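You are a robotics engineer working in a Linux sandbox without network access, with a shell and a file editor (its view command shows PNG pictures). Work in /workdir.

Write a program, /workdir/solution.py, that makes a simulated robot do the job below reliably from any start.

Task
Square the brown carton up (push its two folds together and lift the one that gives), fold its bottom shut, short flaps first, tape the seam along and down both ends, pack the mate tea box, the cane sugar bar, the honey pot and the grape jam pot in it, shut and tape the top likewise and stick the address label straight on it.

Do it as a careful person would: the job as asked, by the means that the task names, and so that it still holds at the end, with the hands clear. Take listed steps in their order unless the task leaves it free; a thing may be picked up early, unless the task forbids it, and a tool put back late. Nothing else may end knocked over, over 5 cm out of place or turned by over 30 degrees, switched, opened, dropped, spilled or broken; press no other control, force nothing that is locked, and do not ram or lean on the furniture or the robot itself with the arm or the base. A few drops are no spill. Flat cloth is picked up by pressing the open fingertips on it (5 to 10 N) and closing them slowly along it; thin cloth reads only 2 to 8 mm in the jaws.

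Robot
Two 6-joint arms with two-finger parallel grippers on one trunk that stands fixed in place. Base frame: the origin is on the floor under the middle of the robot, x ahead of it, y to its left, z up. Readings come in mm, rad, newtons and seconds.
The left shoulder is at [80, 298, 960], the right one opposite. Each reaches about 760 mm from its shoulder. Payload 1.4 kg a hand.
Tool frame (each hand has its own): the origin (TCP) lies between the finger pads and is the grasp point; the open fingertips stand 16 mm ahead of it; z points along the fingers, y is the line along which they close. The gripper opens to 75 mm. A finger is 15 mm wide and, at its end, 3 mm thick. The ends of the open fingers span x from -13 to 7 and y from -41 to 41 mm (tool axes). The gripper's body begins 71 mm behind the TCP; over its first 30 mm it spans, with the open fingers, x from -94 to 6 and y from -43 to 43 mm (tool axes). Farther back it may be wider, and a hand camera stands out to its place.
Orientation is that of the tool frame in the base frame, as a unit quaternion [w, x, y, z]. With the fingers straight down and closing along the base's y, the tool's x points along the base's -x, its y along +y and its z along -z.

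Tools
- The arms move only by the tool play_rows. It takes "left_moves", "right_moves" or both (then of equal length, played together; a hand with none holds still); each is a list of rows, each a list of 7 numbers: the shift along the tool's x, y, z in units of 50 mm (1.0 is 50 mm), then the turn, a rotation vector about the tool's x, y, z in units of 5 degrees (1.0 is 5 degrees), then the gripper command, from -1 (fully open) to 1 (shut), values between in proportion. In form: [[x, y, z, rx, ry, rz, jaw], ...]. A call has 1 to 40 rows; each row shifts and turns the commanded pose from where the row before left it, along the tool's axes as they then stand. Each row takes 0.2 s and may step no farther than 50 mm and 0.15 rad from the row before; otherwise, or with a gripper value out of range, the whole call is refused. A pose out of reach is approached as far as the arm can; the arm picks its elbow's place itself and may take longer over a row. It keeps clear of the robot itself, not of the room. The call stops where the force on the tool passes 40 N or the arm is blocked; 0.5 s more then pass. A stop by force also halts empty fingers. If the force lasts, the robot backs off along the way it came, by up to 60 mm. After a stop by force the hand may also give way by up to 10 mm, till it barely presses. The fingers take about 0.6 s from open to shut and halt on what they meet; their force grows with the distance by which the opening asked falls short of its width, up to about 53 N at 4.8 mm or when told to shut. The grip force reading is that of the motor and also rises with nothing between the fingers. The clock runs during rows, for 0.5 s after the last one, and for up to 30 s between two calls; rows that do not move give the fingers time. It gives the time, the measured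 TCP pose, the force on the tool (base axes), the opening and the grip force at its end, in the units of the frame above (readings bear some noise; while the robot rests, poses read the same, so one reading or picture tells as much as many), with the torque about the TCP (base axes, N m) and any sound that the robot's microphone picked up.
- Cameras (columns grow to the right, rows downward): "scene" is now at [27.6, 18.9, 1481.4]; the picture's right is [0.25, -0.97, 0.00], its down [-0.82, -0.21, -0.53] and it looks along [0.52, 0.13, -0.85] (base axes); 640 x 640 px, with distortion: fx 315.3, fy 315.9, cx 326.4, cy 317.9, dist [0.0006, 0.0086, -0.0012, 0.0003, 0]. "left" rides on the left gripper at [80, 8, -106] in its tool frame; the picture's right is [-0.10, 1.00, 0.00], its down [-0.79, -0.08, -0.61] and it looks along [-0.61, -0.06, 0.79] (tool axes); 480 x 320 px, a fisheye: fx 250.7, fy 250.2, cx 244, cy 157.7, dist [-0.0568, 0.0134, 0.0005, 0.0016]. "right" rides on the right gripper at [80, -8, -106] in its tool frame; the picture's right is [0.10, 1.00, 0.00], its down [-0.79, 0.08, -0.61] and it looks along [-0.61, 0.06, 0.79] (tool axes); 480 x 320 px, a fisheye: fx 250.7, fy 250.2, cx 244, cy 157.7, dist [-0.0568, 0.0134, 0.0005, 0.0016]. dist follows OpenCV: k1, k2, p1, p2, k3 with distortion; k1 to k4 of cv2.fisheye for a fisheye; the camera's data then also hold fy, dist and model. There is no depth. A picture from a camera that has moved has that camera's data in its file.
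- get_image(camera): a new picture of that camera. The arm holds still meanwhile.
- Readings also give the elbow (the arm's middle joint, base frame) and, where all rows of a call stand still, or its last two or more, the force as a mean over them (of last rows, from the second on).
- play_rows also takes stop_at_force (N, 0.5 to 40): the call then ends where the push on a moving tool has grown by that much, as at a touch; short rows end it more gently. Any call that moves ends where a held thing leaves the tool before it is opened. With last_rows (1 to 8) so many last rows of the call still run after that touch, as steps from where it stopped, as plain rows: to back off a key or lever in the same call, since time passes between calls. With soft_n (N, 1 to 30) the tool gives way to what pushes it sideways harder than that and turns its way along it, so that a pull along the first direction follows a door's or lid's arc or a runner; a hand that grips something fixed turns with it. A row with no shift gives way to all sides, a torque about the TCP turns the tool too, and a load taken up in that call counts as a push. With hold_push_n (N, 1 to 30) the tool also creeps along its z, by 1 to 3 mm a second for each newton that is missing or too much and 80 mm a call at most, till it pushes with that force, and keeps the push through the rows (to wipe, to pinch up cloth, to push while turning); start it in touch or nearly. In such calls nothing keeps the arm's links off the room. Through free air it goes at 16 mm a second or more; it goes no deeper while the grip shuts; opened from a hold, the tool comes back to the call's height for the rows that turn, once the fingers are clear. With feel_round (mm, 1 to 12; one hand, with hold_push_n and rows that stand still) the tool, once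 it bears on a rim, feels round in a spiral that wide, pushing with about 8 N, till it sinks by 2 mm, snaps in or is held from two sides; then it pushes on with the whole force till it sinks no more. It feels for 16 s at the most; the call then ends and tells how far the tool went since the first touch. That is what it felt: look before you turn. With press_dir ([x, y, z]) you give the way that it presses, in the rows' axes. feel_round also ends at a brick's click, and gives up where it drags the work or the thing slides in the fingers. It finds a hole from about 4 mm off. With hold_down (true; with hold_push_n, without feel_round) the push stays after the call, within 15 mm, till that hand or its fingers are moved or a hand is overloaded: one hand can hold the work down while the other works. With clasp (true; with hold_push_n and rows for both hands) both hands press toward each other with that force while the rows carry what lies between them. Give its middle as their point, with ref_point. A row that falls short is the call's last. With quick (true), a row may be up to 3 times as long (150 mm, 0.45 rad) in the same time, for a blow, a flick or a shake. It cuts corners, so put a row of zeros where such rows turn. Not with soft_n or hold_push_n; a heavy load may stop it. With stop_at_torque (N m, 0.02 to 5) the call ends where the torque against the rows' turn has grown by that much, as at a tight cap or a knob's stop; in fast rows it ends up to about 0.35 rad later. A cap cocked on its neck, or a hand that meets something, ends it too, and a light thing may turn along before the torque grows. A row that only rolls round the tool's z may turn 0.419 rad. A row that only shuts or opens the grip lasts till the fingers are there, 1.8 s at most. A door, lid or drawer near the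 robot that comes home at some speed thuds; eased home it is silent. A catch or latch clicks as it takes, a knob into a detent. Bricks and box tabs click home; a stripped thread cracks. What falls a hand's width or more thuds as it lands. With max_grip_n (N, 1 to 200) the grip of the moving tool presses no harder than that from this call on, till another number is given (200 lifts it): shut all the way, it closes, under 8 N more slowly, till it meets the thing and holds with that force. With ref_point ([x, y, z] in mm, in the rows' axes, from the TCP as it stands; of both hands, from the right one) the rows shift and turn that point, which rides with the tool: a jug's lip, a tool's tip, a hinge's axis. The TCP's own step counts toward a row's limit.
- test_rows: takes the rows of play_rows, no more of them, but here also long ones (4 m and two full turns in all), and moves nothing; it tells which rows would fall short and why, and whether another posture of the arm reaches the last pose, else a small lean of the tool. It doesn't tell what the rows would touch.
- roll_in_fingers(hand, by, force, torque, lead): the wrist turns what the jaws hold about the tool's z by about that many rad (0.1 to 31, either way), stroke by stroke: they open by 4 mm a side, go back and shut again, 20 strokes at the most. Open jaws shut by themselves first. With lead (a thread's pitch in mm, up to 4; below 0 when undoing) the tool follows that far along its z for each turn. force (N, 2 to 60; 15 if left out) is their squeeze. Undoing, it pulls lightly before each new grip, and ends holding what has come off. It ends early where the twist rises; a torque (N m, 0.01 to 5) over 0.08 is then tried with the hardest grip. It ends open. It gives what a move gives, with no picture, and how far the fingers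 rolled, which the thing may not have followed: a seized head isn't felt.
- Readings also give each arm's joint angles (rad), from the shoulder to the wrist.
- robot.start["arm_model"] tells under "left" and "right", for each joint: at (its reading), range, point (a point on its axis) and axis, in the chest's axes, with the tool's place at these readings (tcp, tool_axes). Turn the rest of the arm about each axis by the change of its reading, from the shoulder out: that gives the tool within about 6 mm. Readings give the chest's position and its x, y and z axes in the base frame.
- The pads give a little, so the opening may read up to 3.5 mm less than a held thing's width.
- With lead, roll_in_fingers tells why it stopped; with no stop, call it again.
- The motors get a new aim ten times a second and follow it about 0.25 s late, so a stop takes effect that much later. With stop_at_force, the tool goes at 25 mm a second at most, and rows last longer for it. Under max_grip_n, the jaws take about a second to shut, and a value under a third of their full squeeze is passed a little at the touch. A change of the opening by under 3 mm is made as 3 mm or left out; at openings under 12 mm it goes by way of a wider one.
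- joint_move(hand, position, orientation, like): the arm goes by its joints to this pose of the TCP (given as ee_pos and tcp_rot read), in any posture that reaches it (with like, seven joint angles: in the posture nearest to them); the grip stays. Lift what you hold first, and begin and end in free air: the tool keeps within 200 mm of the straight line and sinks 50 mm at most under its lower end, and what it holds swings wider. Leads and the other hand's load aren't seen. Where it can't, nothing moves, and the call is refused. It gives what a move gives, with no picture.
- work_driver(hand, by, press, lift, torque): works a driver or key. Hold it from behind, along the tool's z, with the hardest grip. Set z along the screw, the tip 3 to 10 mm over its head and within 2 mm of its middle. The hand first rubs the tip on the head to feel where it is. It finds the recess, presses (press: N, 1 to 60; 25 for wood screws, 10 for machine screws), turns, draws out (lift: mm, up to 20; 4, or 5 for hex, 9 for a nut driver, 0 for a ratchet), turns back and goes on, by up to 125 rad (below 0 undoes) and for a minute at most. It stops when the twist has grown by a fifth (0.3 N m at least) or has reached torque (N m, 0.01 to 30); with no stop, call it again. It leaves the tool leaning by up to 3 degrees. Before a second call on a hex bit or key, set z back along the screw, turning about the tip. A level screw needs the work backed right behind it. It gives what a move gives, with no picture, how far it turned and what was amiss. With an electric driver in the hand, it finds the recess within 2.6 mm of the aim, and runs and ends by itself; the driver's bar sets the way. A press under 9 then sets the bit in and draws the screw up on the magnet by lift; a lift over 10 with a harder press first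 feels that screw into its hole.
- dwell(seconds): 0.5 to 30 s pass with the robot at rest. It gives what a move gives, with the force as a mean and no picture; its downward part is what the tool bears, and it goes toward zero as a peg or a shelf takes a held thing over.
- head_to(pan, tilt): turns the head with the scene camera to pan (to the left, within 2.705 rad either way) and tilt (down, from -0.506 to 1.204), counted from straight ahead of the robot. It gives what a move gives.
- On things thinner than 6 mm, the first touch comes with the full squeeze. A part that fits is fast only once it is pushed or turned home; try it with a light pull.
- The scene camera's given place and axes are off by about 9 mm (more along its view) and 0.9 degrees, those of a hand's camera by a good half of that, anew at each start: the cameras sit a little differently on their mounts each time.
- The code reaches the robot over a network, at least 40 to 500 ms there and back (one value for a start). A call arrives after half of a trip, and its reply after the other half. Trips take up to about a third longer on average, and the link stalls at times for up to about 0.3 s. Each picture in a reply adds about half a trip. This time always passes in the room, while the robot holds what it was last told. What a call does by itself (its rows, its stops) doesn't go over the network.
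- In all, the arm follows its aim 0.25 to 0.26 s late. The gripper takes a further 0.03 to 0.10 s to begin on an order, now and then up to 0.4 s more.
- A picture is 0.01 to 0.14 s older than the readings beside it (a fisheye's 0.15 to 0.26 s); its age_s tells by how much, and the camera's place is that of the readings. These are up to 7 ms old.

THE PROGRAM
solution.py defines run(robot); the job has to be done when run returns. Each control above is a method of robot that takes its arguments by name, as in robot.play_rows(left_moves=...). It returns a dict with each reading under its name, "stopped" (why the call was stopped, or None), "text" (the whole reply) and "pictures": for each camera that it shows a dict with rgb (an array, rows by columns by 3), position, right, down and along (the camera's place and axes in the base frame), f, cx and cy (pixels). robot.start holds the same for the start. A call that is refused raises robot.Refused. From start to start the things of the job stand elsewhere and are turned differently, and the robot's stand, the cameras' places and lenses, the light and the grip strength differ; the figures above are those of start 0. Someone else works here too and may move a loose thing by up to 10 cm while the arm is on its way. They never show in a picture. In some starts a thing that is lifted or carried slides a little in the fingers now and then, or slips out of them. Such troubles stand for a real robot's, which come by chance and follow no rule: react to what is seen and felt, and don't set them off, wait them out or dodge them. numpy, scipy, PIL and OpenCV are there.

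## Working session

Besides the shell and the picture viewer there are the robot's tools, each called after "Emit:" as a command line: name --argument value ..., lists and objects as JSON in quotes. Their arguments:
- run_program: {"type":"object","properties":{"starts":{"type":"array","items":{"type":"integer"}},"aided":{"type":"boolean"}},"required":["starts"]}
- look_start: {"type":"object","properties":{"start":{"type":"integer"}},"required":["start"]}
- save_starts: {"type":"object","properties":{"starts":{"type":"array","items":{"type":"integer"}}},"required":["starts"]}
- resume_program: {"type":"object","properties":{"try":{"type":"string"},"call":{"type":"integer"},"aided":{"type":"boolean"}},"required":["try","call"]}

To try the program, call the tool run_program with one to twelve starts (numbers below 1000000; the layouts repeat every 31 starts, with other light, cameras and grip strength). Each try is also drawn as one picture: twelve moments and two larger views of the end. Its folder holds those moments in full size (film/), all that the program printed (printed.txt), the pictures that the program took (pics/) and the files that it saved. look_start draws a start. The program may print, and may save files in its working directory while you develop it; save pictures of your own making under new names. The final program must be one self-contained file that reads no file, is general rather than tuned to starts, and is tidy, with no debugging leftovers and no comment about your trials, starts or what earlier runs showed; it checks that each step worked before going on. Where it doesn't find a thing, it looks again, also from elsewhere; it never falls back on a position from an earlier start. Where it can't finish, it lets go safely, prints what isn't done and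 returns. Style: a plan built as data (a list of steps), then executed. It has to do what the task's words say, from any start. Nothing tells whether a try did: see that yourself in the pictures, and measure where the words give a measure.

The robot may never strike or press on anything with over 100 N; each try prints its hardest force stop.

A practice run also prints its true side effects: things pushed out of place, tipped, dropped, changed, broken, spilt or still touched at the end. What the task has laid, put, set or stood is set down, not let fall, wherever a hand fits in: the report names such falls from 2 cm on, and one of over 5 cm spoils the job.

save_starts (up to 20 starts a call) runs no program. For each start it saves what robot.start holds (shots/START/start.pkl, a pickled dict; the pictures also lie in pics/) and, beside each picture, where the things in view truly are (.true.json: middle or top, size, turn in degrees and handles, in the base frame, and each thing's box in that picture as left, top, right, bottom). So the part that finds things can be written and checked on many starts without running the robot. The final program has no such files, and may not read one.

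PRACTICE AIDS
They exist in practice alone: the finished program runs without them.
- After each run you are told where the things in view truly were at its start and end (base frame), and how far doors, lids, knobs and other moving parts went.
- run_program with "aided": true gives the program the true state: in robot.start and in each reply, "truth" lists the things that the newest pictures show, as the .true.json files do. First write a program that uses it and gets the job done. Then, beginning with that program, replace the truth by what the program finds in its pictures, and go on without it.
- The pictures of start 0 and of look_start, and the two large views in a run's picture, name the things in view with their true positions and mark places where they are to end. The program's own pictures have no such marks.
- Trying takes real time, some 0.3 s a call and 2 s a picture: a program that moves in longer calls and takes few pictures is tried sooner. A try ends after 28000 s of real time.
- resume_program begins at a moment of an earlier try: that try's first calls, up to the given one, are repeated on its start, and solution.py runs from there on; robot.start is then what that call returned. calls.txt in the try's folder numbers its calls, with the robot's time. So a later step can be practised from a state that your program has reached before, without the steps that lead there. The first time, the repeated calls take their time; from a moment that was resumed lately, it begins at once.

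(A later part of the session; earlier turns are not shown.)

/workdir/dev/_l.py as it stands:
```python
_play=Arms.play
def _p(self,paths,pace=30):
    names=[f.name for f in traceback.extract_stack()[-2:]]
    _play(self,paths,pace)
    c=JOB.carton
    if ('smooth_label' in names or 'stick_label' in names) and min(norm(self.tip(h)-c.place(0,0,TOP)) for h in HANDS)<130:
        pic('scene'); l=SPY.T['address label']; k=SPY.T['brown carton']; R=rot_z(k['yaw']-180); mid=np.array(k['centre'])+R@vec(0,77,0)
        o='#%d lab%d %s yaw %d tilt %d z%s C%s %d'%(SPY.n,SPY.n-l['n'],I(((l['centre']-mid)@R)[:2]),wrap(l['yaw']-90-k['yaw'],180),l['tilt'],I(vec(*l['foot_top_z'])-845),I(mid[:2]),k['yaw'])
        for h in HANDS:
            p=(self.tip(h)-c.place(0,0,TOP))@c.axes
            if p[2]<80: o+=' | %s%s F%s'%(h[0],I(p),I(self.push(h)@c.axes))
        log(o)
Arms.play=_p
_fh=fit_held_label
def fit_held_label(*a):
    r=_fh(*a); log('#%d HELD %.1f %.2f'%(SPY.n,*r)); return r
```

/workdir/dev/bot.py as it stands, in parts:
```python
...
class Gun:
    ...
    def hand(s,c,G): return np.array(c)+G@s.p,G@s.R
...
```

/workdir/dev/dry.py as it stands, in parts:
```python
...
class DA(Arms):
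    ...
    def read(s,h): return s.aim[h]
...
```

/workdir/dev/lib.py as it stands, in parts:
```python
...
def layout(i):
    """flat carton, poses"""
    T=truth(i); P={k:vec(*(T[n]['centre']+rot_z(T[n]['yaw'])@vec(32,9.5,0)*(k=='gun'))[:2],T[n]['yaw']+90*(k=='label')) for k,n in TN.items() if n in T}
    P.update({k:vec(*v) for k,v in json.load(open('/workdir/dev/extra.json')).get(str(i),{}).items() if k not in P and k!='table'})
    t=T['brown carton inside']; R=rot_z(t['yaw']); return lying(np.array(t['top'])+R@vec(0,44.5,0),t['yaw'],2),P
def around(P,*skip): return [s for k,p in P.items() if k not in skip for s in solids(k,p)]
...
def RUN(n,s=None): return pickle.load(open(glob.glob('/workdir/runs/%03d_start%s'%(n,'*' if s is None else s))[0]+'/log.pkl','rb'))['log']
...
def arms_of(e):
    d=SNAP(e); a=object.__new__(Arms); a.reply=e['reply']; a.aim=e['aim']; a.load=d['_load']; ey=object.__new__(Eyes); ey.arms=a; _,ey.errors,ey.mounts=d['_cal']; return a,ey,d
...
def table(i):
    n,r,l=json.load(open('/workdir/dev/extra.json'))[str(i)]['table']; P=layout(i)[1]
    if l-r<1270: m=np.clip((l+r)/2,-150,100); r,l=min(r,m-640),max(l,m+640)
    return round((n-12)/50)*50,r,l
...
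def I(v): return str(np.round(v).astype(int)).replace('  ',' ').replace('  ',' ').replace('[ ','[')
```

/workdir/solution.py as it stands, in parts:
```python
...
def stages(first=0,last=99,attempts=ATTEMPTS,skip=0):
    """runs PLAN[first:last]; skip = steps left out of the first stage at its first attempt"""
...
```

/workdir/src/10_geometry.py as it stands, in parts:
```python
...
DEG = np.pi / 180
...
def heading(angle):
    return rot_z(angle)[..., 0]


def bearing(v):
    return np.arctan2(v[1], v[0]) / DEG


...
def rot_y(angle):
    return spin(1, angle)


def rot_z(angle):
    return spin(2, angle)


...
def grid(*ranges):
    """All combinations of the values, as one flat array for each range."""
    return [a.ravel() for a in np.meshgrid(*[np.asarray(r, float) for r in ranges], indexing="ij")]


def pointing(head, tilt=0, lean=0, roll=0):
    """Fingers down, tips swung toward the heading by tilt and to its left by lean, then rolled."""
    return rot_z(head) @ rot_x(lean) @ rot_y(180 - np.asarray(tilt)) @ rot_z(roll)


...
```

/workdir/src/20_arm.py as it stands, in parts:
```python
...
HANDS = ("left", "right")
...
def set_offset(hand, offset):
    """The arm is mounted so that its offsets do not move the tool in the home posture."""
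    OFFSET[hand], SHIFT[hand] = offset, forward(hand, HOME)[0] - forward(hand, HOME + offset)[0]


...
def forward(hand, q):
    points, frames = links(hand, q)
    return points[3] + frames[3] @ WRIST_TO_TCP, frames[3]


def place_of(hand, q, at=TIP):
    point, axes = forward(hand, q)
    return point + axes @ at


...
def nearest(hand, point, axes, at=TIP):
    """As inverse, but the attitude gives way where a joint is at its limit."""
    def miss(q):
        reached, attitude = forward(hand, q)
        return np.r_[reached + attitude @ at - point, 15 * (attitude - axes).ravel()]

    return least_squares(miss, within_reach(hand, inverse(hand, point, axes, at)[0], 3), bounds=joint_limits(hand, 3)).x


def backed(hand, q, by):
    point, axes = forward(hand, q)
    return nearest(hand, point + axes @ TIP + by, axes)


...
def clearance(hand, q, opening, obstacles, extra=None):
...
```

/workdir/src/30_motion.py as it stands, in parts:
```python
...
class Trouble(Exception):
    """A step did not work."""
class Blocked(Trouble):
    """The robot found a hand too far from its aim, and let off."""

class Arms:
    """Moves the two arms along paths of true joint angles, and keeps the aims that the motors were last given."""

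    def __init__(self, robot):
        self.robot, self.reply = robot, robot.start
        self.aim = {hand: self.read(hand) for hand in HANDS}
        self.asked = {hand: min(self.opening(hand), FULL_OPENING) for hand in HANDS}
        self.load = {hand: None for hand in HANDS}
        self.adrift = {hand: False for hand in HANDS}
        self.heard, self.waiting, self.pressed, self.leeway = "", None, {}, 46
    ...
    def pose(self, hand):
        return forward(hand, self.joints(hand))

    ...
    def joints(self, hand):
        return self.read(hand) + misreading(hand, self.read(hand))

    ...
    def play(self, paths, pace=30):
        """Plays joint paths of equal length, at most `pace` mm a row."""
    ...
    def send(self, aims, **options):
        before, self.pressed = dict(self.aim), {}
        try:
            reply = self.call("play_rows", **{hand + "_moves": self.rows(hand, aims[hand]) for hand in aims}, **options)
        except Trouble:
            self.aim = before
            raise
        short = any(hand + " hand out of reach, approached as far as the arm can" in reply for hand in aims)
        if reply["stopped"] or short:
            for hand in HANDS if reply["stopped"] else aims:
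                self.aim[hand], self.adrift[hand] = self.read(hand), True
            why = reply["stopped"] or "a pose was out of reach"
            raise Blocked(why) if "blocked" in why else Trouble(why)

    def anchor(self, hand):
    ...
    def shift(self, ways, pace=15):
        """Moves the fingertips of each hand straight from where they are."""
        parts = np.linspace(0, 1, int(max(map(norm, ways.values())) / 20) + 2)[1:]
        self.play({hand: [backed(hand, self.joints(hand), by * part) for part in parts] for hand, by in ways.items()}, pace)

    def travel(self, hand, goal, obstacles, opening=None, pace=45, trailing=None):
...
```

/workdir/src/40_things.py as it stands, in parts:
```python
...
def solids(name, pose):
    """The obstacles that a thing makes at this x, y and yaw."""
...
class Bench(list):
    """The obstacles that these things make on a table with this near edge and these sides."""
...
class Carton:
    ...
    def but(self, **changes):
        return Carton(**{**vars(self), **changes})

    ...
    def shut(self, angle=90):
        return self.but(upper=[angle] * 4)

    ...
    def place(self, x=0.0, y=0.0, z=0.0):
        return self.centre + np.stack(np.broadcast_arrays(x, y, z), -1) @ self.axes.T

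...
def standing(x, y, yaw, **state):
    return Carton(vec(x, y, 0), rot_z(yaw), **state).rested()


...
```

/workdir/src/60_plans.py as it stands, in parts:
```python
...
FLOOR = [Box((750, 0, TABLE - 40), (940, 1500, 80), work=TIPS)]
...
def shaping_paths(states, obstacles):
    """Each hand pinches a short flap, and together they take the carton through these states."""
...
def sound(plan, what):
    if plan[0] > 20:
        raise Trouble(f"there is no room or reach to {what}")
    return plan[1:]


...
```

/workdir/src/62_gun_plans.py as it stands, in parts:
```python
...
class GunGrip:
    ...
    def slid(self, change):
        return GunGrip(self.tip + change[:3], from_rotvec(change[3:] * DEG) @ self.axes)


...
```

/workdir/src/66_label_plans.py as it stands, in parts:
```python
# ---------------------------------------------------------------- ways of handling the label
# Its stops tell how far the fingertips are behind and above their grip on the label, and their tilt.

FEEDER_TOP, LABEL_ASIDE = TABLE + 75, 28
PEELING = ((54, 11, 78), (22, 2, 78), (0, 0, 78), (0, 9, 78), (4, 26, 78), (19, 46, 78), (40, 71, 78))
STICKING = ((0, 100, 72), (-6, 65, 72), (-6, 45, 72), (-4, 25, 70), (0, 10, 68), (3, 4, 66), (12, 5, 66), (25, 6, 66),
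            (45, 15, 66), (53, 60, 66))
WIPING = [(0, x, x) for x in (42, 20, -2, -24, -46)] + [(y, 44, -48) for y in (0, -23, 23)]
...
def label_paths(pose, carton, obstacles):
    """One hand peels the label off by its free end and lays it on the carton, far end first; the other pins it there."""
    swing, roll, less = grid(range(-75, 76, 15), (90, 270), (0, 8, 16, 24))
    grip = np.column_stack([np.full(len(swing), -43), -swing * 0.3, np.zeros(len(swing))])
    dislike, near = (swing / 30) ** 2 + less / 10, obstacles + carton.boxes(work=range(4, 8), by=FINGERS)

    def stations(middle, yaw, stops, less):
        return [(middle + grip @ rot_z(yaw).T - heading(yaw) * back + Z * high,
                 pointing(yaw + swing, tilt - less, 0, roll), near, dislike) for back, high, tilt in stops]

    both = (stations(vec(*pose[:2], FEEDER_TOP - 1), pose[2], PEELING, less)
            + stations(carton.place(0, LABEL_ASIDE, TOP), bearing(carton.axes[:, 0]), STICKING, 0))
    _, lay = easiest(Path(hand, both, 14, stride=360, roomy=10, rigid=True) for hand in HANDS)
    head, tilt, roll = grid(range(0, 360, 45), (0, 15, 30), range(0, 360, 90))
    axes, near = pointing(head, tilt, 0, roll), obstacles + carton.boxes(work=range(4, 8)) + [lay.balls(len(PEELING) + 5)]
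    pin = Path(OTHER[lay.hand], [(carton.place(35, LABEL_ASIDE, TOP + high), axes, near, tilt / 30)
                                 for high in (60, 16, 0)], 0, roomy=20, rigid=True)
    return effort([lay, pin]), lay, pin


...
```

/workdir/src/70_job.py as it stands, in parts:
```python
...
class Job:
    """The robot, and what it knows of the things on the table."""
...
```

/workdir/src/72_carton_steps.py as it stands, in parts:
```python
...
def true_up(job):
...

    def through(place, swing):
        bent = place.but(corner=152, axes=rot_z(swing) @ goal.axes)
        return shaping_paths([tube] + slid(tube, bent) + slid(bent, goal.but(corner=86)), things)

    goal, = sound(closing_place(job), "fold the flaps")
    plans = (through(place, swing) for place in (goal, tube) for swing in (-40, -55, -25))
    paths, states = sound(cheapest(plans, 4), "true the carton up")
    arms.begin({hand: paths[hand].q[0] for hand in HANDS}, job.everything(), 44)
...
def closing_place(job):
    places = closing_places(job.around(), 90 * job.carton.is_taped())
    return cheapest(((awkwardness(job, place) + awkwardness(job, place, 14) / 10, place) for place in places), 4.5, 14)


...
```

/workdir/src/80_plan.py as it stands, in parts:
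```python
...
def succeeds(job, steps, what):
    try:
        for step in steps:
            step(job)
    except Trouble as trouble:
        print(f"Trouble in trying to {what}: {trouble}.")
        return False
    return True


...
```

```bash
cd /workdir; sed -n 1,124p src/10_geometry.py | grep -n -A8 "def pointing"; cat > /tmp/a.py <<'EOF'
exec(open('/workdir/dev/lib.py').read())
import re,os
for d in sorted(glob.glob('/workdir/runs/11[26]_start*')):
    t=open(d+'/out.txt').read()
    m=[x for x in re.findall(r'#(\d+) lab\d+ \[ ?(-?\d+) +(-?\d+)\] yaw (-?\d+) tilt (\d+) z\[ ?(-?\d+) +(\d+)\].*?\| ([lr])\[ ?(-?\d+) +(-?\d+) +(-?\d+)\]',t)]
    m=[x for x in m if int(x[-1])<8]
    if not m: continue
    x=m[1]; n,s=re.findall(r'(\d+)_start(\d+)',d)[0]
    e=[e for e in RUN(int(n),int(s)) if e['n']==int(x[0])][0]
    a,ey,dd=arms_of(e); h='left' if x[7]=='l' else 'right'
    R=dd['carton'].axes.T@a.pose(h)[1]; nrm=R[:,1]*np.sign(R[2,1])
    print(n,s,h,'swing %.0f'%bearing(R[:,2]),'pitch %.0f roll %.0f'%tuple(np.arcsin(nrm[:2])/DEG),'label',x[1:7],'tip',x[8:])
EOF
OMP_NUM_THREADS=1 python3 /tmp/a.py
```

```text
79:def pointing(head, tilt=0, lean=0, roll=0):
80-    """Fingers down, tips swung toward the heading by tilt and to its left by lean, then rolled."""
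81-    return rot_z(head) @ rot_x(lean) @ rot_y(180 - np.asarray(tilt)) @ rot_z(roll)
82-
83-
84-def outside(excess):
85-    return norm(np.maximum(excess, 0)) + np.minimum(excess.max(-1), 0)
86-
87-
112 0 left swing -0 pitch 25 roll 0 label ('2', '23', '0', '0', '0', '15') tip ('-46', '26', '4')
112 12 left swing 0 pitch 24 roll -0 label ('-4', '26', '0', '0', '0', '15') tip ('-46', '27', '3')
112 17 left swing -0 pitch 24 roll -0 label ('-5', '30', '1', '0', '0', '15') tip ('-45', '27', '5')
112 2 left swing -16 pitch 23 roll -5 label ('0', '19', '-7', '4', '0', '18') tip ('-45', '35', '7')
112 20 left swing 0 pitch 24 roll 0 label ('-3', '25', '0', '1', '0', '15') tip ('-46', '26', '4')
112 26 left swing 0 pitch 25 roll 0 label ('-1', '22', '1', '0', '0', '16') tip ('-46', '26', '4')
112 27 left swing -0 pitch 24 roll 0 label ('-5', '26', '0', '0', '0', '16') tip ('-47', '29', '3')
112 30 left swing -0 pitch 24 roll 0 label ('-1', '24', '0', '0', '0', '15') tip ('-45', '27', '3')
112 4 left swing -15 pitch 23 roll -6 label ('-8', '22', '-2', '7', '0', '20') tip ('-48', '33', '2')
112 9 left swing -0 pitch 24 roll 0 label ('-3', '23', '-1', '0', '0', '16') tip ('-46', '29', '5')
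116 12 left swing 0 pitch 24 roll -0 label ('-3', '27', '0', '0', '0', '15') tip ('-46', '30', '3')
116 17 left swing -0 pitch 24 roll -0 label ('-4', '30', '0', '0', '0', '15') tip ('-45', '29', '5')
116 28 left swing 0 pitch 24 roll 0 label ('-7', '27', '1', '3', '0', '15') tip ('-46', '30', '2')
116 29 left swing -15 pitch 23 roll -6 label ('-4', '22', '-2', '6', '0', '20') tip ('-46', '33', '6')
116 35 left swing -0 pitch 24 roll 0 label ('-4', '24', '0', '1', '0', '15') tip ('-46', '26', '1')
116 36 left swing 0 pitch 24 roll -0 label ('-3', '29', '0', '0', '0', '15') tip ('-45', '28', '4')
116 38 left swing -0 pitch 24 roll 0 label ('-1', '28', '-1', '2', '0', '15') tip ('-46', '27', '3')
116 42 left swing -0 pitch 24 roll 0 label ('-4', '27', '1', '0', '0', '15') tip ('-46', '29', '4')
116 50 left swing 0 pitch 24 roll 0 label ('-4', '24', '1', '1', '0', '16') tip ('-45', '28', '2')
116 54 left swing -15 pitch 23 roll -6 label ('-3', '23', '-2', '6', '0', '20') tip ('-45', '33', '6')
```

```bash
cd /workdir; python3 - <<'EOF'
import re
def sub(f,a,b):
    t=open('src/'+f).read(); assert t.count(a)==1,(f,a); open('src/'+f,'w').write(t.replace(a,b))
sub('20_arm.py','''    """As inverse, but the attitude gives way where a joint is at its limit."""
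    def miss(q):
        reached, attitude = forward(hand, q)
        return np.r_[reached + attitude @ at - point, 15 * (attitude - axes).ravel()]
''','''    """As inverse, but the attitude gives way where a joint is at its limit or the hand would meet the trunk."""
    def miss(q):
        reached, attitude = forward(hand, q)
        return np.r_[reached + attitude @ at - point, 15 * (attitude - axes).ravel(), min(0, clearance(hand, q, 0, []) + 3)]
''')
sub('30_motion.py','''class Arms:
''','''class FellShort(Trouble):
    """The robot did not take a hand all the way."""


class Arms:
''')
sub('30_motion.py','''            why = reply["stopped"] or "a pose was out of reach"
            raise Blocked(why) if "blocked" in why else Trouble(why)
''','''            why = reply["stopped"] or "a pose was out of reach"
            raise (Blocked if "blocked" in why else Trouble if reply["stopped"] else FellShort)(why)
''')
sub('30_motion.py','''        """Moves the fingertips of each hand straight from where they are."""
        parts = np.linspace(0, 1, int(max(map(norm, ways.values())) / 20) + 2)[1:]
        self.play({hand: [backed(hand, self.joints(hand), by * part) for part in parts] for hand, by in ways.items()}, pace)
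''','''        """Moves the fingertips of each hand straight from where they are, as far as the arm allows."""
        parts = np.linspace(0, 1, int(max(map(norm, ways.values())) / 20) + 2)[1:]
        with suppress(FellShort):
            self.play({hand: [backed(hand, self.joints(hand), by * part) for part in parts] for hand, by in ways.items()}, pace)
''')
sub('66_label_plans.py','''    def stations(middle, yaw, stops, less):
        return [(middle + grip @ rot_z(yaw).T - heading(yaw) * back + Z * high,
                 pointing(yaw + swing, tilt - less, 0, roll), near, dislike) for back, high, tilt in stops]
''','''    def attitude(yaw, slope):
        """The pads slope along the label only; tipped sideways, it would stick with a ridge."""
        return rot_z(yaw) @ rot_y(np.minimum(slope / np.cos(swing * DEG), slope + 12)) @ pointing(swing, 90, 0, roll)

    def stations(middle, yaw, stops, more):
        return [(middle + grip @ rot_z(yaw).T - heading(yaw) * back + Z * high, attitude(yaw, slope + more), near, dislike)
                for back, high, slope in stops]
''')
sub('66_label_plans.py','swing, roll, less = grid','swing, roll, more = grid')
sub('66_label_plans.py','+ less / 10','+ more / 10')
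sub('66_label_plans.py','PEELING, less)','PEELING, more)')
sub('66_label_plans.py','''their grip on the label, and their tilt.''','''their grip on the label, and their slope.''')
sub('66_label_plans.py','''PEELING = ((54, 11, 78), (22, 2, 78), (0, 0, 78), (0, 9, 78), (4, 26, 78), (19, 46, 78), (40, 71, 78))
STICKING = ((0, 100, 72), (-6, 65, 72), (-6, 45, 72), (-4, 25, 70), (0, 10, 68), (3, 4, 66), (12, 5, 66), (25, 6, 66),
            (45, 15, 66), (53, 60, 66))''','''PEELING = ((54, 11, 12), (22, 2, 12), (0, 0, 12), (0, 9, 12), (4, 26, 12), (19, 46, 12), (40, 71, 12))
STICKING = ((0, 100, 18), (-6, 65, 18), (-6, 45, 18), (-4, 25, 20), (0, 10, 22), (3, 4, 24), (12, 5, 24), (25, 6, 24),
            (45, 15, 24), (53, 60, 24))''')
sub('72_carton_steps.py','''    def through(place, swing):
        bent = place.but(corner=152, axes=rot_z(swing) @ goal.axes)
        return shaping_paths([tube] + slid(tube, bent) + slid(bent, goal.but(corner=86)), things)

    goal, = sound(closing_place(job), "fold the flaps")
    plans = (through(place, swing) for place in (goal, tube) for swing in (-40, -55, -25))
''','''    def through(place, swing, corner):
        bent = place.but(corner=corner, axes=rot_z(swing) @ goal.axes, upper=[0] * 4)
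        return shaping_paths([tube] + slid(tube, bent)[:-1] + [bent] + slid(bent, goal.but(corner=86)), things)

    goal, = sound(closing_place(job), "fold the flaps")
    plans = (through(place, swing, corner) for corner in (152, 144) for place in (goal, tube) for swing in (-40, -55, -25))
''')
sub('80_plan.py','''    except Trouble as trouble:
''','''    except Exception as trouble:
''')
EOF
sed -n 1,22p src/10_geometry.py; grep -n "shift(" src/*.py | cut -c1-170; grep -n "succeeds" -A14 dev/harness.py | head -60
```

```text
import copy
from functools import partial

import cv2
import numpy as np
from scipy.optimize import least_squares
from scipy.sparse.csgraph import dijkstra
from scipy.spatial.transform import Rotation

# ---------------------------------------------------------------- geometry
# Lengths are in mm and forces in N. Joint angles are in rad, all other angles in degrees.

DEG = np.pi / 180
X, Y, Z = np.eye(3)


def vec(*parts):
    return np.array(parts, float)


def unit(v):
    v = np.asarray(v, float)
src/30_motion.py:156:    def shift(self, ways, pace=15):
src/50_vision.py:316:    def best_shift(numbers):
src/50_vision.py:348:        numbers = max((best_shift(np.r_[numbers[:2], numbers[2] + turn, max(2, corner), numbers[4:]])
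src/72_carton_steps.py:82:    arms.shift({stopper: Z * 70 - along * 20, lifter: Z * 70 + along * 15})
src/72_carton_steps.py:212:    arms.shift({"left": carton.flap(2, 42)[1] * 15 - arms.pose("left")[1][:, 2] * 40 + Z * 15})
src/74_tape_steps.py:108:        arms.shift({"left": Z * 80})
src/74_tape_steps.py:184:    arms.shift({"left": Z * 60 - along * 40})
src/74_tape_steps.py:205:    arms.shift({"left": Z * 50, "right": Z * 15 - along * 25})
src/78_label_steps.py:56:    arms.shift({helper: Z * 60})
src/78_label_steps.py:70:    arms.shift({hand: Z * 40, helper: Z * 50})
src/80_plan.py:31:        arms.shift({hand: Z * np.clip(TABLE + 300 - arms.tip(hand, load.centre)[2], 0, 200)})
src/80_plan.py:35:        arms.shift({hand: Z * 35 - arms.pose(hand)[1][:, 2] * 50})
130:def succeeds(job,steps,what):
131-    try:
132-        for step in steps:
133-            t,n=time.process_time(),SPY.n; step(job)
134-            if SPY.n>n: SPY.calls[-1]['snap']=snap(); log('== #%d'%SPY.n,getattr(step,'__name__','pack'),'done t=%d cpu %d'%(SPY.arms.reply['time_s'],time.process_time()-t))
135-    except Exception as e:
136-        log('#%d'%SPY.n,'TROUBLE' if isinstance(e,Trouble) else 'CRASH',what+':',e,[(f.name,f.lineno) for f in traceback.extract_tb(sys.exc_info()[2])][-4:]); print('Trouble',what,e); SPY.save()
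137-        return False
138-    return True
139-def stages(first=0,last=99,attempts=ATTEMPTS,skip=0):
140-    """runs PLAN[first:last]; skip = steps left out of the first stage at its first attempt"""
141-    job=JOB
142-    for number,(what,steps) in list(enumerate(PLAN))[first:last]:
143-        for job.attempt in range(attempts):
144:            if succeeds(job,[free_hands,take_stock_again]+steps if job.attempt else steps[skip*(number==first):],what): break
145-        else:
146:            succeeds(job,[free_hands],'free the hands'); log('GAVE UP',what); return
147-    log('FINISHED')
148-def dev_run(robot,main):
149-    global SPY,JOB,RESUME
150-    if 'RESUMES' in globals(): RESUME=min(RESUMES,key=lambda r:abs(r['reply']['time_s']-robot.start['time_s']) if 'time_s' in robot.start else 0)
151-    SPY=Spy(robot); a=Arms(SPY); SPY.arms=a; JOB=Job(a,Eyes(a) if 'RESUME' not in globals() else object.__new__(Eyes)); JOB.eyes.arms=a; SPY.snap=snap
152-    if 'RESUME' in globals():
153-        a.aim={h:np.array(v) for h,v in RESUME['aim'].items()}; a.asked=RESUME['asked']
154-        if RESUME['snap']:
155-            d=thaw(pickle.loads(base64.b64decode(RESUME['snap']))); a.load=d.pop('_load'); off,JOB.eyes.errors,JOB.eyes.mounts=d.pop('_cal'); [set_offset(h,off[h]) for h in HANDS]; vars(JOB).update(d)
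156-    try: main(a)
157-    except Exception:
158-        log("CRASH",repr(sys.exc_info()[1]),[(f.name,f.lineno) for f in traceback.extract_tb(sys.exc_info()[2])][-4:]); print('CRASH')
159-    finally: SPY.save()
160-def run(robot): dev_run(robot,main)
```

```bash
cd /workdir; cat src/74_tape_steps.py src/76_goods_steps.py
```

```text
# ---------------------------------------------------------------- steps with the tape gun

HOLDING = ((44, 1, 75), (38, 2.5, 75), (31, 4.5, 71), (23, 7.5, 64), (14, 11, 57), (5, 14, 52), (2, 15, 52))


def take_gun(job, grip, leans=(0,)):
    """Lifts the gun off the table; the hand then waits there rather than high up."""
    arms = job.arms
    path = gun_path(grip, job.poses["gun"], job.everything("gun"), leans)
    sound((path.strain,), "take the tape gun")
    arms.begin({"right": path.q[0]}, job.everything(), 56)
    arms.play({"right": path.q[1:]}, 12)
    arms.settle({"right": path.q[-1]}, 2.5)
    arms.grip(0, "right")
    if not grip.is_held(arms.opening("right")):
        raise Trouble("the fingers missed the tape gun")
    arms.load["right"], job.gun_home = grip, job.poses["gun"] if job.gun_home is None else job.gun_home
    arms.waiting = path.q[0]
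    arms.play({"right": path.q[1::-1]}, 12)


def lay_gun(job, pose):
    arms, grip = job.arms, job.arms.load["right"]
    path = gun_path(grip, pose, job.everything())
    arms.begin({"right": path.q[0]}, job.everything())
    arms.play({"right": [path.q[1], backed("right", path.q[2], -Z * 2)]}, 8)
    job.poses["gun"], arms.load["right"] = pose, None
    arms.play({"right": path.q[2]}, 6)
    arms.relax("right")
    arms.grip(56, "right")
    arms.play({"right": path.q[1::-1]}, 15)


def move_gun(job, goal):
    """Carries the lying gun to a pose, unless it lies about there."""
    def is_there():
        pose = job.locate("gun")
        return norm(pose[:2] - goal[:2]) < 25 and abs(wrap(pose[2] - goal[2])) < 12

    if not is_there():
        take_gun(job, *sound(carrying_grip(job.poses["gun"], goal, job.everything("gun")), "move the tape gun"), GUN_LEANS)
        lay_gun(job, goal)
        if not is_there():
            raise Trouble("the tape gun does not lie as it should")


def turn_gun(job):
    """Lays the gun out of the way, and so that the hand can take it the way round that taping needs."""
    pose, = sound(regrip_pose(job.poses["gun"], job.everything("gun")[1:]), "turn the tape gun")
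    move_gun(job, pose)
    job.gun_ready = pose


def put_gun_aside(job):
    if job.arms.load["right"]:
        lay_gun(job, job.gun_ready)


def put_gun_back(job):
    if carrying_grip(job.locate("gun"), job.gun_home, job.everything("gun"))[0] > 20:
        turn_gun(job)
    move_gun(job, job.gun_home)


def turn_for_taping(job):
    job.carton = job.carton.facing()
    if taping_paths(job.carton, FLOOR + job.around())[0] > 5:
        slide_to(job, *sound(taping_place(job.carton, job.around()), "tape the carton"))


def ready_gun(job):
    pose = job.locate("gun")
    if norm(pose[:2] - job.gun_ready[:2]) > 80 or effort([gun_path(TAPING_GRIP, pose, job.everything("gun"))]) > 10:
        turn_gun(job)
    take_gun(job, TAPING_GRIP)


def pressing(carton, q, down, along=0.0, aside=0.0):
    """The command under which the left hand bears on the carton's top, as far as its soft wrist can."""
    inward = unit((carton.centre - place_of("left", q)) * vec(1, 1, 0))
    command = loaded("left", q, (inward / 5 - Z) * down + carton.axes @ vec(along, aside, 0))
    return q + (command - q) * min(1, 100 / norm(place_of("left", command) - place_of("left", q)))


def hold_shut(job):
    """The left hand straddles the seam and presses both long flaps flat; gives its posture.

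    The steeper flap shoves the hand aside and so gets steeper still, and therefore the hand is steered against that."""
    arms = job.arms
    for _ in range(3):
        carton = job.carton
        _, across, _ = sound(taping_paths(carton, FLOOR + job.around()), "tape the seam")
        arms.begin({"left": across.q[0]}, job.everything(), min(FULL_OPENING, max(52, carton.seam_gap() + 24)))
        arms.play({"left": across.q[1]}, 12)
        arms.settle({"left": across.q[1]})
        arms.play({"left": across.q[2]}, 8)
        bias = np.clip((carton.upper[2] - carton.upper[3]) / 5, -3, 3)
        for high, force, opening in HOLDING:
            q = backed("left", across.q[3], carton.axes @ vec(0, bias, high - 2))
            off = (arms.tip("left") - carton.centre) @ carton.axes[:, 1] - bias
            arms.asked["left"] = min(arms.asked["left"], opening)
            arms.play({"left": pressing(carton, q, force, aside=np.clip(-0.2 * off, -0.5 - force / 6, 0.5 + force / 6))}, 6)
        job.carton = job.eyes.carton([carton.shut(86)]).folded({0: 90, 1: 90})
        off = (arms.tip("left") - job.carton.centre) @ job.carton.axes
        if min(job.carton.upper[2:]) > 70 and abs(off[1]) < 19 and off[2] < TOP + 10:
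            return backed("left", across.q[3], job.carton.place(HOLD_PLACE, off[1], TOP + 2) - place_of("left", across.q[3]))
        arms.relax("left")
        arms.shift({"left": Z * 80})
        job.look_at_carton()
    raise Trouble("the long flaps would not stay under the hand")


class Roller:
    """Rolls the gun over the carton, while the left hand may hold that against a share of the push."""

    def __init__(self, arms, carton):
        self.arms, self.carton, self.hold = arms, carton, None
        self.x = self.z = self.fed_at = None
        self.cut = False

    def to(self, x, z, pitch, push=vec(0, 0, 0)):
        arms, carton, grip = self.arms, self.carton, self.arms.load["right"]
        q = inverse("right", carton.place(x, 0, z), gun_axes(carton, pitch) @ grip.axes, grip.at)[0]
        paths, rests = {"right": loaded("right", q, carton.axes @ push, grip.at)}, {"right": q}
        if self.hold:
            rests["left"], down, share = self.hold
            paths["left"] = pressing(carton, rests["left"], down, -push[0] * share)
        arms.press(paths, rests, 7)
        self.x, y, self.z = (arms.tip("right", grip.at) - carton.centre) @ carton.axes
        sounds = arms.sounds()
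        self.fed_at, self.cut = self.x if "rip" in sounds else self.fed_at, self.cut or "snap" in sounds
        if norm(vec(self.x - x, y, self.z - z)) > 28:
            raise Trouble("the roller left its track")
        if self.cut and (self.x > 0 or self.z > TOP - TAIL + 14):
            raise Trouble("the tape tore")

    def along_top(self, x, pitch):
        self.to(x, self.z, pitch, -Z * 9 - X)
        if self.fed_at - self.x > 70:
            raise Trouble("the tape does not stick to the top")


def sight_gun(job, posture):
    """Holds the gun upright over the carton and finds how it truly sits in the hand."""
    arms = job.arms
    arms.travel("right", posture, job.everything())
    grip, arms.load["right"] = arms.load["right"], None
    view, arms.load["right"] = job.eyes.look(), grip
    seen, shown = fit_grip(view, *arms.pose("right"), grip)
    if shown > 0.2:
        arms.load["right"] = seen


def tape_seam(job):
    """Lays one strip up the far end of the carton, along its seam and down its near end, and cuts it off."""
    arms = job.arms
    hold = hold_shut(job)
    carton = job.carton = job.carton.shut()
    stroke, _, beside = sound(taping_paths(carton, FLOOR + job.around()), "tape the seam")
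    pitches, along, roller = stroke.pitches, carton.axes[:, 0], Roller(arms, carton)
    sight_gun(job, stroke.q[0])
    arms.play({"right": stroke.q[1]}, 12)
    arms.sounds()
    roller.to(END + ROLLER - 4, TOP - TAIL, pitches[2], -X / 2)
    roller.hold = hold, 15, 1
    for force in (3, 6):
        roller.to(roller.x, TOP - TAIL, pitches[2], -X * force)
    for z in np.linspace(TOP - TAIL, TOP - 12, 4)[1:]:
        roller.to(roller.x, z, pitches[2], Z - X * 6)
    if roller.fed_at is None:
        raise Trouble("the tape did not take hold")
    edge = roller.x - 5
    roller.to(edge + 5, TOP + 1, pitches[3], -X * 1.5)
    roller.to(edge, TOP + ROLLER + 4, pitches[3] - 3, -X)
    for force in (1, 3, 5, 7):
        roller.to(edge - 16, TOP + ROLLER - 2, pitches[4], -X * force - Z)
        if roller.x < edge - 15:
            break
    roller.to(edge - 18, TOP + ROLLER - 4, pitches[4], -X / 2 - Z * 2.5)
    for x in (edge - 20, 75, 52, 30):
        roller.along_top(x, pitches[5])
    roller.hold = None
    arms.relax("left")
    arms.shift({"left": Z * 60 - along * 40})
    arms.park("left", job.everything())
    for x in (5, -20, -45, -70):
        roller.along_top(x, np.interp(x, (-END + 10, -40, 40), pitches[7:4:-1]))
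    arms.travel("left", beside.q[0], job.everything(), 0)
    arms.play({"left": [beside.q[1], pressing(carton, beside.q[1], 6)]}, 8)
    roller.hold = beside.q[1], 13, 0.5
    roller.to(-END + 14, roller.z, pitches[7], -Z * 6 - X)
    roller.to(-END - 4, roller.z + 2, pitches[8], -X - Z)
    roller.to(-END - ROLLER - 6, roller.z - 4, pitches[8], -X)
    roller.to(-END - ROLLER + 2, TOP - 16, pitches[9], -Z)
    for z, force in zip(np.linspace(TOP - 16, TOP - TAIL, 4), (4, 6, 6, 6)):
        roller.to(roller.x, z, pitches[9], X * force - Z)
    for pitch in np.arange(pitches[9] + 8, pitches[10] + 17, 6):
        roller.to(roller.x, TOP - TAIL, pitch, X * 6 - Z)
        if roller.cut:
            break
    else:
        raise Trouble("the tape was not cut")
    roller.to(roller.x - 14, TOP - TAIL, pitch)
    arms.relax(*HANDS)
    arms.shift({"left": Z * 50, "right": Z * 15 - along * 25})
    arms.travel("right", stroke.q[-1], job.everything())
    if not tape_shows(job.look_at_carton(), job.eyes.look()):
        raise Trouble("the tape does not lie all along the seam")
    job.carton = job.carton.shut()


def note_bottom_taped(job):
    """From here on the carton's upper end is the one that is still open."""
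    job.carton = job.carton.half_round(0)
# ---------------------------------------------------------------- steps with the goods


def take_goods(job, name, plan):
    """Takes one of the goods as the plan for its pose has it; gives the hand's path and the thing's new pose."""
    arms = job.arms
    job.locate(name)
    for stop, within in ((0, 30), (1, 9)):
        path, *_ = sound(plan(job.poses[name]), "move the " + name)
        arms.begin({path.hand: path.q[stop]}, job.everything(), FULL_OPENING)
        job.confirm(name, path.hand, within)
    path, held, pose = sound(plan(job.poses[name]), "move the " + name)
    hand = path.hand
    arms.begin({hand: path.q[1]}, job.everything(), FULL_OPENING)
    for q in path.q[1:3]:
        arms.play({hand: q}, 12)
        arms.settle({hand: q}, 2.5)
    arms.grip(0, hand, max_grip_n=25)
    arms.grip(0, hand)
    if not held.is_held(arms.opening(hand)):
        raise Trouble(f"the fingers missed the {name}")
    arms.load[hand], arms.waiting, held.way_back = held, path.q[3], path.q[3:1:-1]
    arms.play({hand: path.q[3]}, 15)
    return path, pose


def set_down(job, hand, stops):
    """Lowers what the hand holds through these postures, and lets go of it once it stands."""
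    arms, held = job.arms, job.arms.load[hand]
    arms.travel(hand, stops[0], job.everything(), pace=30)
    for q in stops[1:]:
        arms.play({hand: q}, 12)
        if arms.tip(hand)[2] > place_of(hand, q)[2] + 18:
            raise Trouble(f"the {held.name} met something on its way down")
        arms.settle({hand: q}, 2.5)
    arms.load[hand] = None
    arms.play({hand: backed(hand, stops[-1], -Z * 7)}, 6)
    arms.grip(held.width + 12, hand, max_grip_n=200)
    arms.play({hand: stops[-2::-1]}, 15)


def park_goods(job, name, reserved, carton):
    path, pose = take_goods(job, name, lambda pose: parking_plan(name, pose, job.around(name), reserved, carton))
    set_down(job, path.hand, path.q[[4, 7, 9]])
    job.poses[name] = pose


def clear_away(job):
    """Moves the goods that are in the way of the work, or that could not be packed from where they stand."""
    reserved = [WORKING_ROOM] + squaring_room(job.carton, job.around(*GOODS))
    place = closing_places(job.around(*GOODS), 90)[0]
    for name in [*GOODS] * 2:
        pose, things = job.poses[name], job.around(name)
        room = min(box.distance(vec(*pose[:2], TABLE)) for box in reserved)
        if room < GOODS[name][0] / 2 - 10 or packing_path(name, pose, place, things)[0] > 6:
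            if parking_plan(name, pose, things, reserved, place)[0] <= 20:
                park_goods(job, name, reserved, place)


def pack(job, name):
    if name in job.packed:
        return
    if packing_path(name, job.poses[name], job.carton, job.around(name))[0] > 8 or job.attempt == 3:
        park_goods(job, name, [WORKING_ROOM], job.carton)
    path, _ = take_goods(job, name, lambda pose: packing_path(name, pose, job.carton, job.around(name), job.attempt in (2, 4)))
    set_down(job, path.hand, path.q[4:])
    job.packed.append(name)
    del job.poses[name]
    job.look_at_carton()
```

```bash
cd /workdir; sed -i 's/^import copy$/import copy\nfrom contextlib import suppress/' src/10_geometry.py; cat > /tmp/c.py <<'EOF'
exec(open('/workdir/dev/lib.py').read())
import sys
if sys.argv[1]=='0':
    e=[e for e in RUN(116,46) if e['n']==126][0]
    a,ey,d=arms_of(e); job=Job(a,ey)
    for k in ('poses','table','carton','packed'): setattr(job,k,d[k])
    tube,things=job.carton,job.around(); c,goal=closing_place(job)
    for corner in (152,144):
      for swing in (-40,-55):
        bent = goal.but(corner=corner, axes=rot_z(swing) @ goal.axes, upper=[0] * 4)
        print(corner,swing,shaping_paths([tube] + slid(tube, bent)[:-1] + [bent] + slid(bent, goal.but(corner=86)), things)[0])
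    e=[e for e in RUN(116,2) if e['n']==112][0]
    a,ey,d=arms_of(e); q=a.joints('left'); t=time.time()
    for p in (.25,.5,1):
        b=backed('left',q,(Z*70-heading(-65)*20)*p); print(I(place_of('left',b)),clearance('left',b,0,[]),forward('left',b)[1][:,2],time.time()-t)
for i in range(int(sys.argv[1]),31,2):
    flat,P=layout(i); o=''
    for h in HANDS: set_offset(h,np.zeros(6))
    things=Bench({k:v for k,v in P.items() if k in('gun','leaflet')},*table(i))
    for yaw,x,y in ((-33,452,-15),(-35,450,-45)):
        c=standing(x,y,yaw,lower=[90]*4).shut()
        cost,lay,pin=label_paths(P['label'],c,FLOOR+things+solids('label',P['label'])[:1])
        o+=' | %.1f %s %s'%(cost,lay.hand[0],[int(x[lay.picks[0]]) for x in grid(range(-75, 76, 15), (90, 270), (0, 8, 16, 24))])
    print(i,I(P['label']),o)
EOF
(OMP_NUM_THREADS=1 python3 /tmp/c.py 0 > /tmp/c0.txt 2>&1 & OMP_NUM_THREADS=1 python3 /tmp/c.py 1 > /tmp/c1.txt 2>&1; wait); cat /tmp/c0.txt /tmp/c1.txt
```

```text
152 -40 3.8987160565632784
152 -55 3.0518578909907648
144 -40 1.6888641038242154
144 -55 1.6784377172890617
[329 228 760] -3.5426315195744564 [ 0.5 -0.1 -0.9] 0.04535937309265137
[327 232 778] -3.6406236170087993 [ 0.4 -0.1 -0.9] 0.07884836196899414
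[322 242 813] -3.2629596927008677 [ 0.5 -0.2 -0.9] 0.11029052734375
0 [633 322 -31]  | 2.2 l [0, 270, 0] | 2.2 l [0, 270, 0]
2 [400 320 -3]  | 6.3 l [-15, 270, 24] | 6.3 l [-15, 270, 24]
4 [486 195 22]  | 3.1 l [-15, 90, 8] | 3.1 l [-15, 90, 8]
6 [695 328 1]  | 2.2 l [0, 270, 0] | 2.2 l [0, 270, 0]
8 [565 160 0]  | 4.7 l [-15, 270, 8] | 3.2 l [-15, 90, 8]
10 [599 282 17]  | 2.3 l [0, 90, 0] | 2.3 l [0, 90, 0]
12 [597 337 -25]  | 2.2 l [0, 270, 0] | 2.2 l [0, 270, 0]
14 [632 295 -4]  | 3.9 l [-15, 270, 0] | 3.9 l [-15, 270, 0]
16 [664 235 34]  | 3.1 l [0, 90, 8] | 2.9 l [0, 270, 0]
18 [633 309 32]  | 2.2 l [0, 270, 0] | 2.2 l [0, 90, 0]
20 [678 271 12]  | 2.2 l [0, 90, 0] | 2.2 l [0, 90, 0]
22 [636 203 -2]  | 2.3 l [0, 90, 0] | 2.3 l [0, 90, 0]
24 [701 140 -31]  | 2.2 l [0, 270, 0] | 2.2 l [0, 90, 0]
26 [507 432 -16]  | 2.2 l [0, 270, 0] | 2.2 l [0, 270, 0]
28 [717 323 33]  | 2.2 l [0, 270, 0] | 2.2 l [0, 90, 0]
30 [635 175 -20]  | 2.3 l [0, 270, 0] | 2.3 l [0, 270, 0]
1 [577 238 9]  | 3.1 l [0, 90, 8] | 4.7 r [15, 270, 16]
3 [520 316 -7]  | 4.0 r [45, 270, 0] | 4.7 r [45, 270, 0]
5 [689 104 9]  | 4.8 l [-15, 270, 8] | 3.0 l [-30, 90, 0]
7 [602 209 1]  | 3.9 l [0, 90, 8] | 3.0 l [0, 90, 8]
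9 [693 267 -13]  | 2.2 l [0, 270, 0] | 2.2 l [0, 270, 0]
11 [570 227 6]  | 3.0 l [0, 90, 8] | 4.7 r [15, 270, 16]
13 [405 239 -22]  | 6.3 l [-15, 270, 24] | 6.3 l [-15, 270, 24]
15 [443 328 -31]  | 2.3 l [0, 270, 0] | 2.3 l [0, 270, 0]
17 [688 361 22]  | 2.2 l [0, 90, 0] | 2.2 l [0, 90, 0]
19 [639 320 -9]  | 2.3 l [0, 270, 0] | 2.3 l [0, 270, 0]
21 [558 197 7]  | 3.2 l [-15, 90, 8] | 4.3 l [0, 90, 8]
23 [565 360 0]  | 3.1 l [0, 270, 8] | 3.1 l [0, 270, 8]
25 [609 285 29]  | 2.4 l [-15, 90, 0] | 2.2 l [0, 90, 0]
27 [694 184 -19]  | 2.2 l [0, 270, 0] | 2.2 l [0, 270, 0]
29 [582 163 -24]  | 3.9 l [-15, 270, 0] | 3.9 l [-15, 270, 0]
```

```bash
cd /workdir; cat dev/mk.sh; dev/mk.sh dev/_l.py <<'EOF'
def main(a): stages()
EOF
python3 -c "import ast;ast.parse(open('solution.py').read())"
```

```text
#!/bin/bash
# mk.sh files... : src + harness + files + stdin -> solution.py
cd /workdir; (cat src/*.py dev/harness.py "$@"; cat) > solution.py; python3 -m py_compile solution.py; date +%T
23:00:24
```

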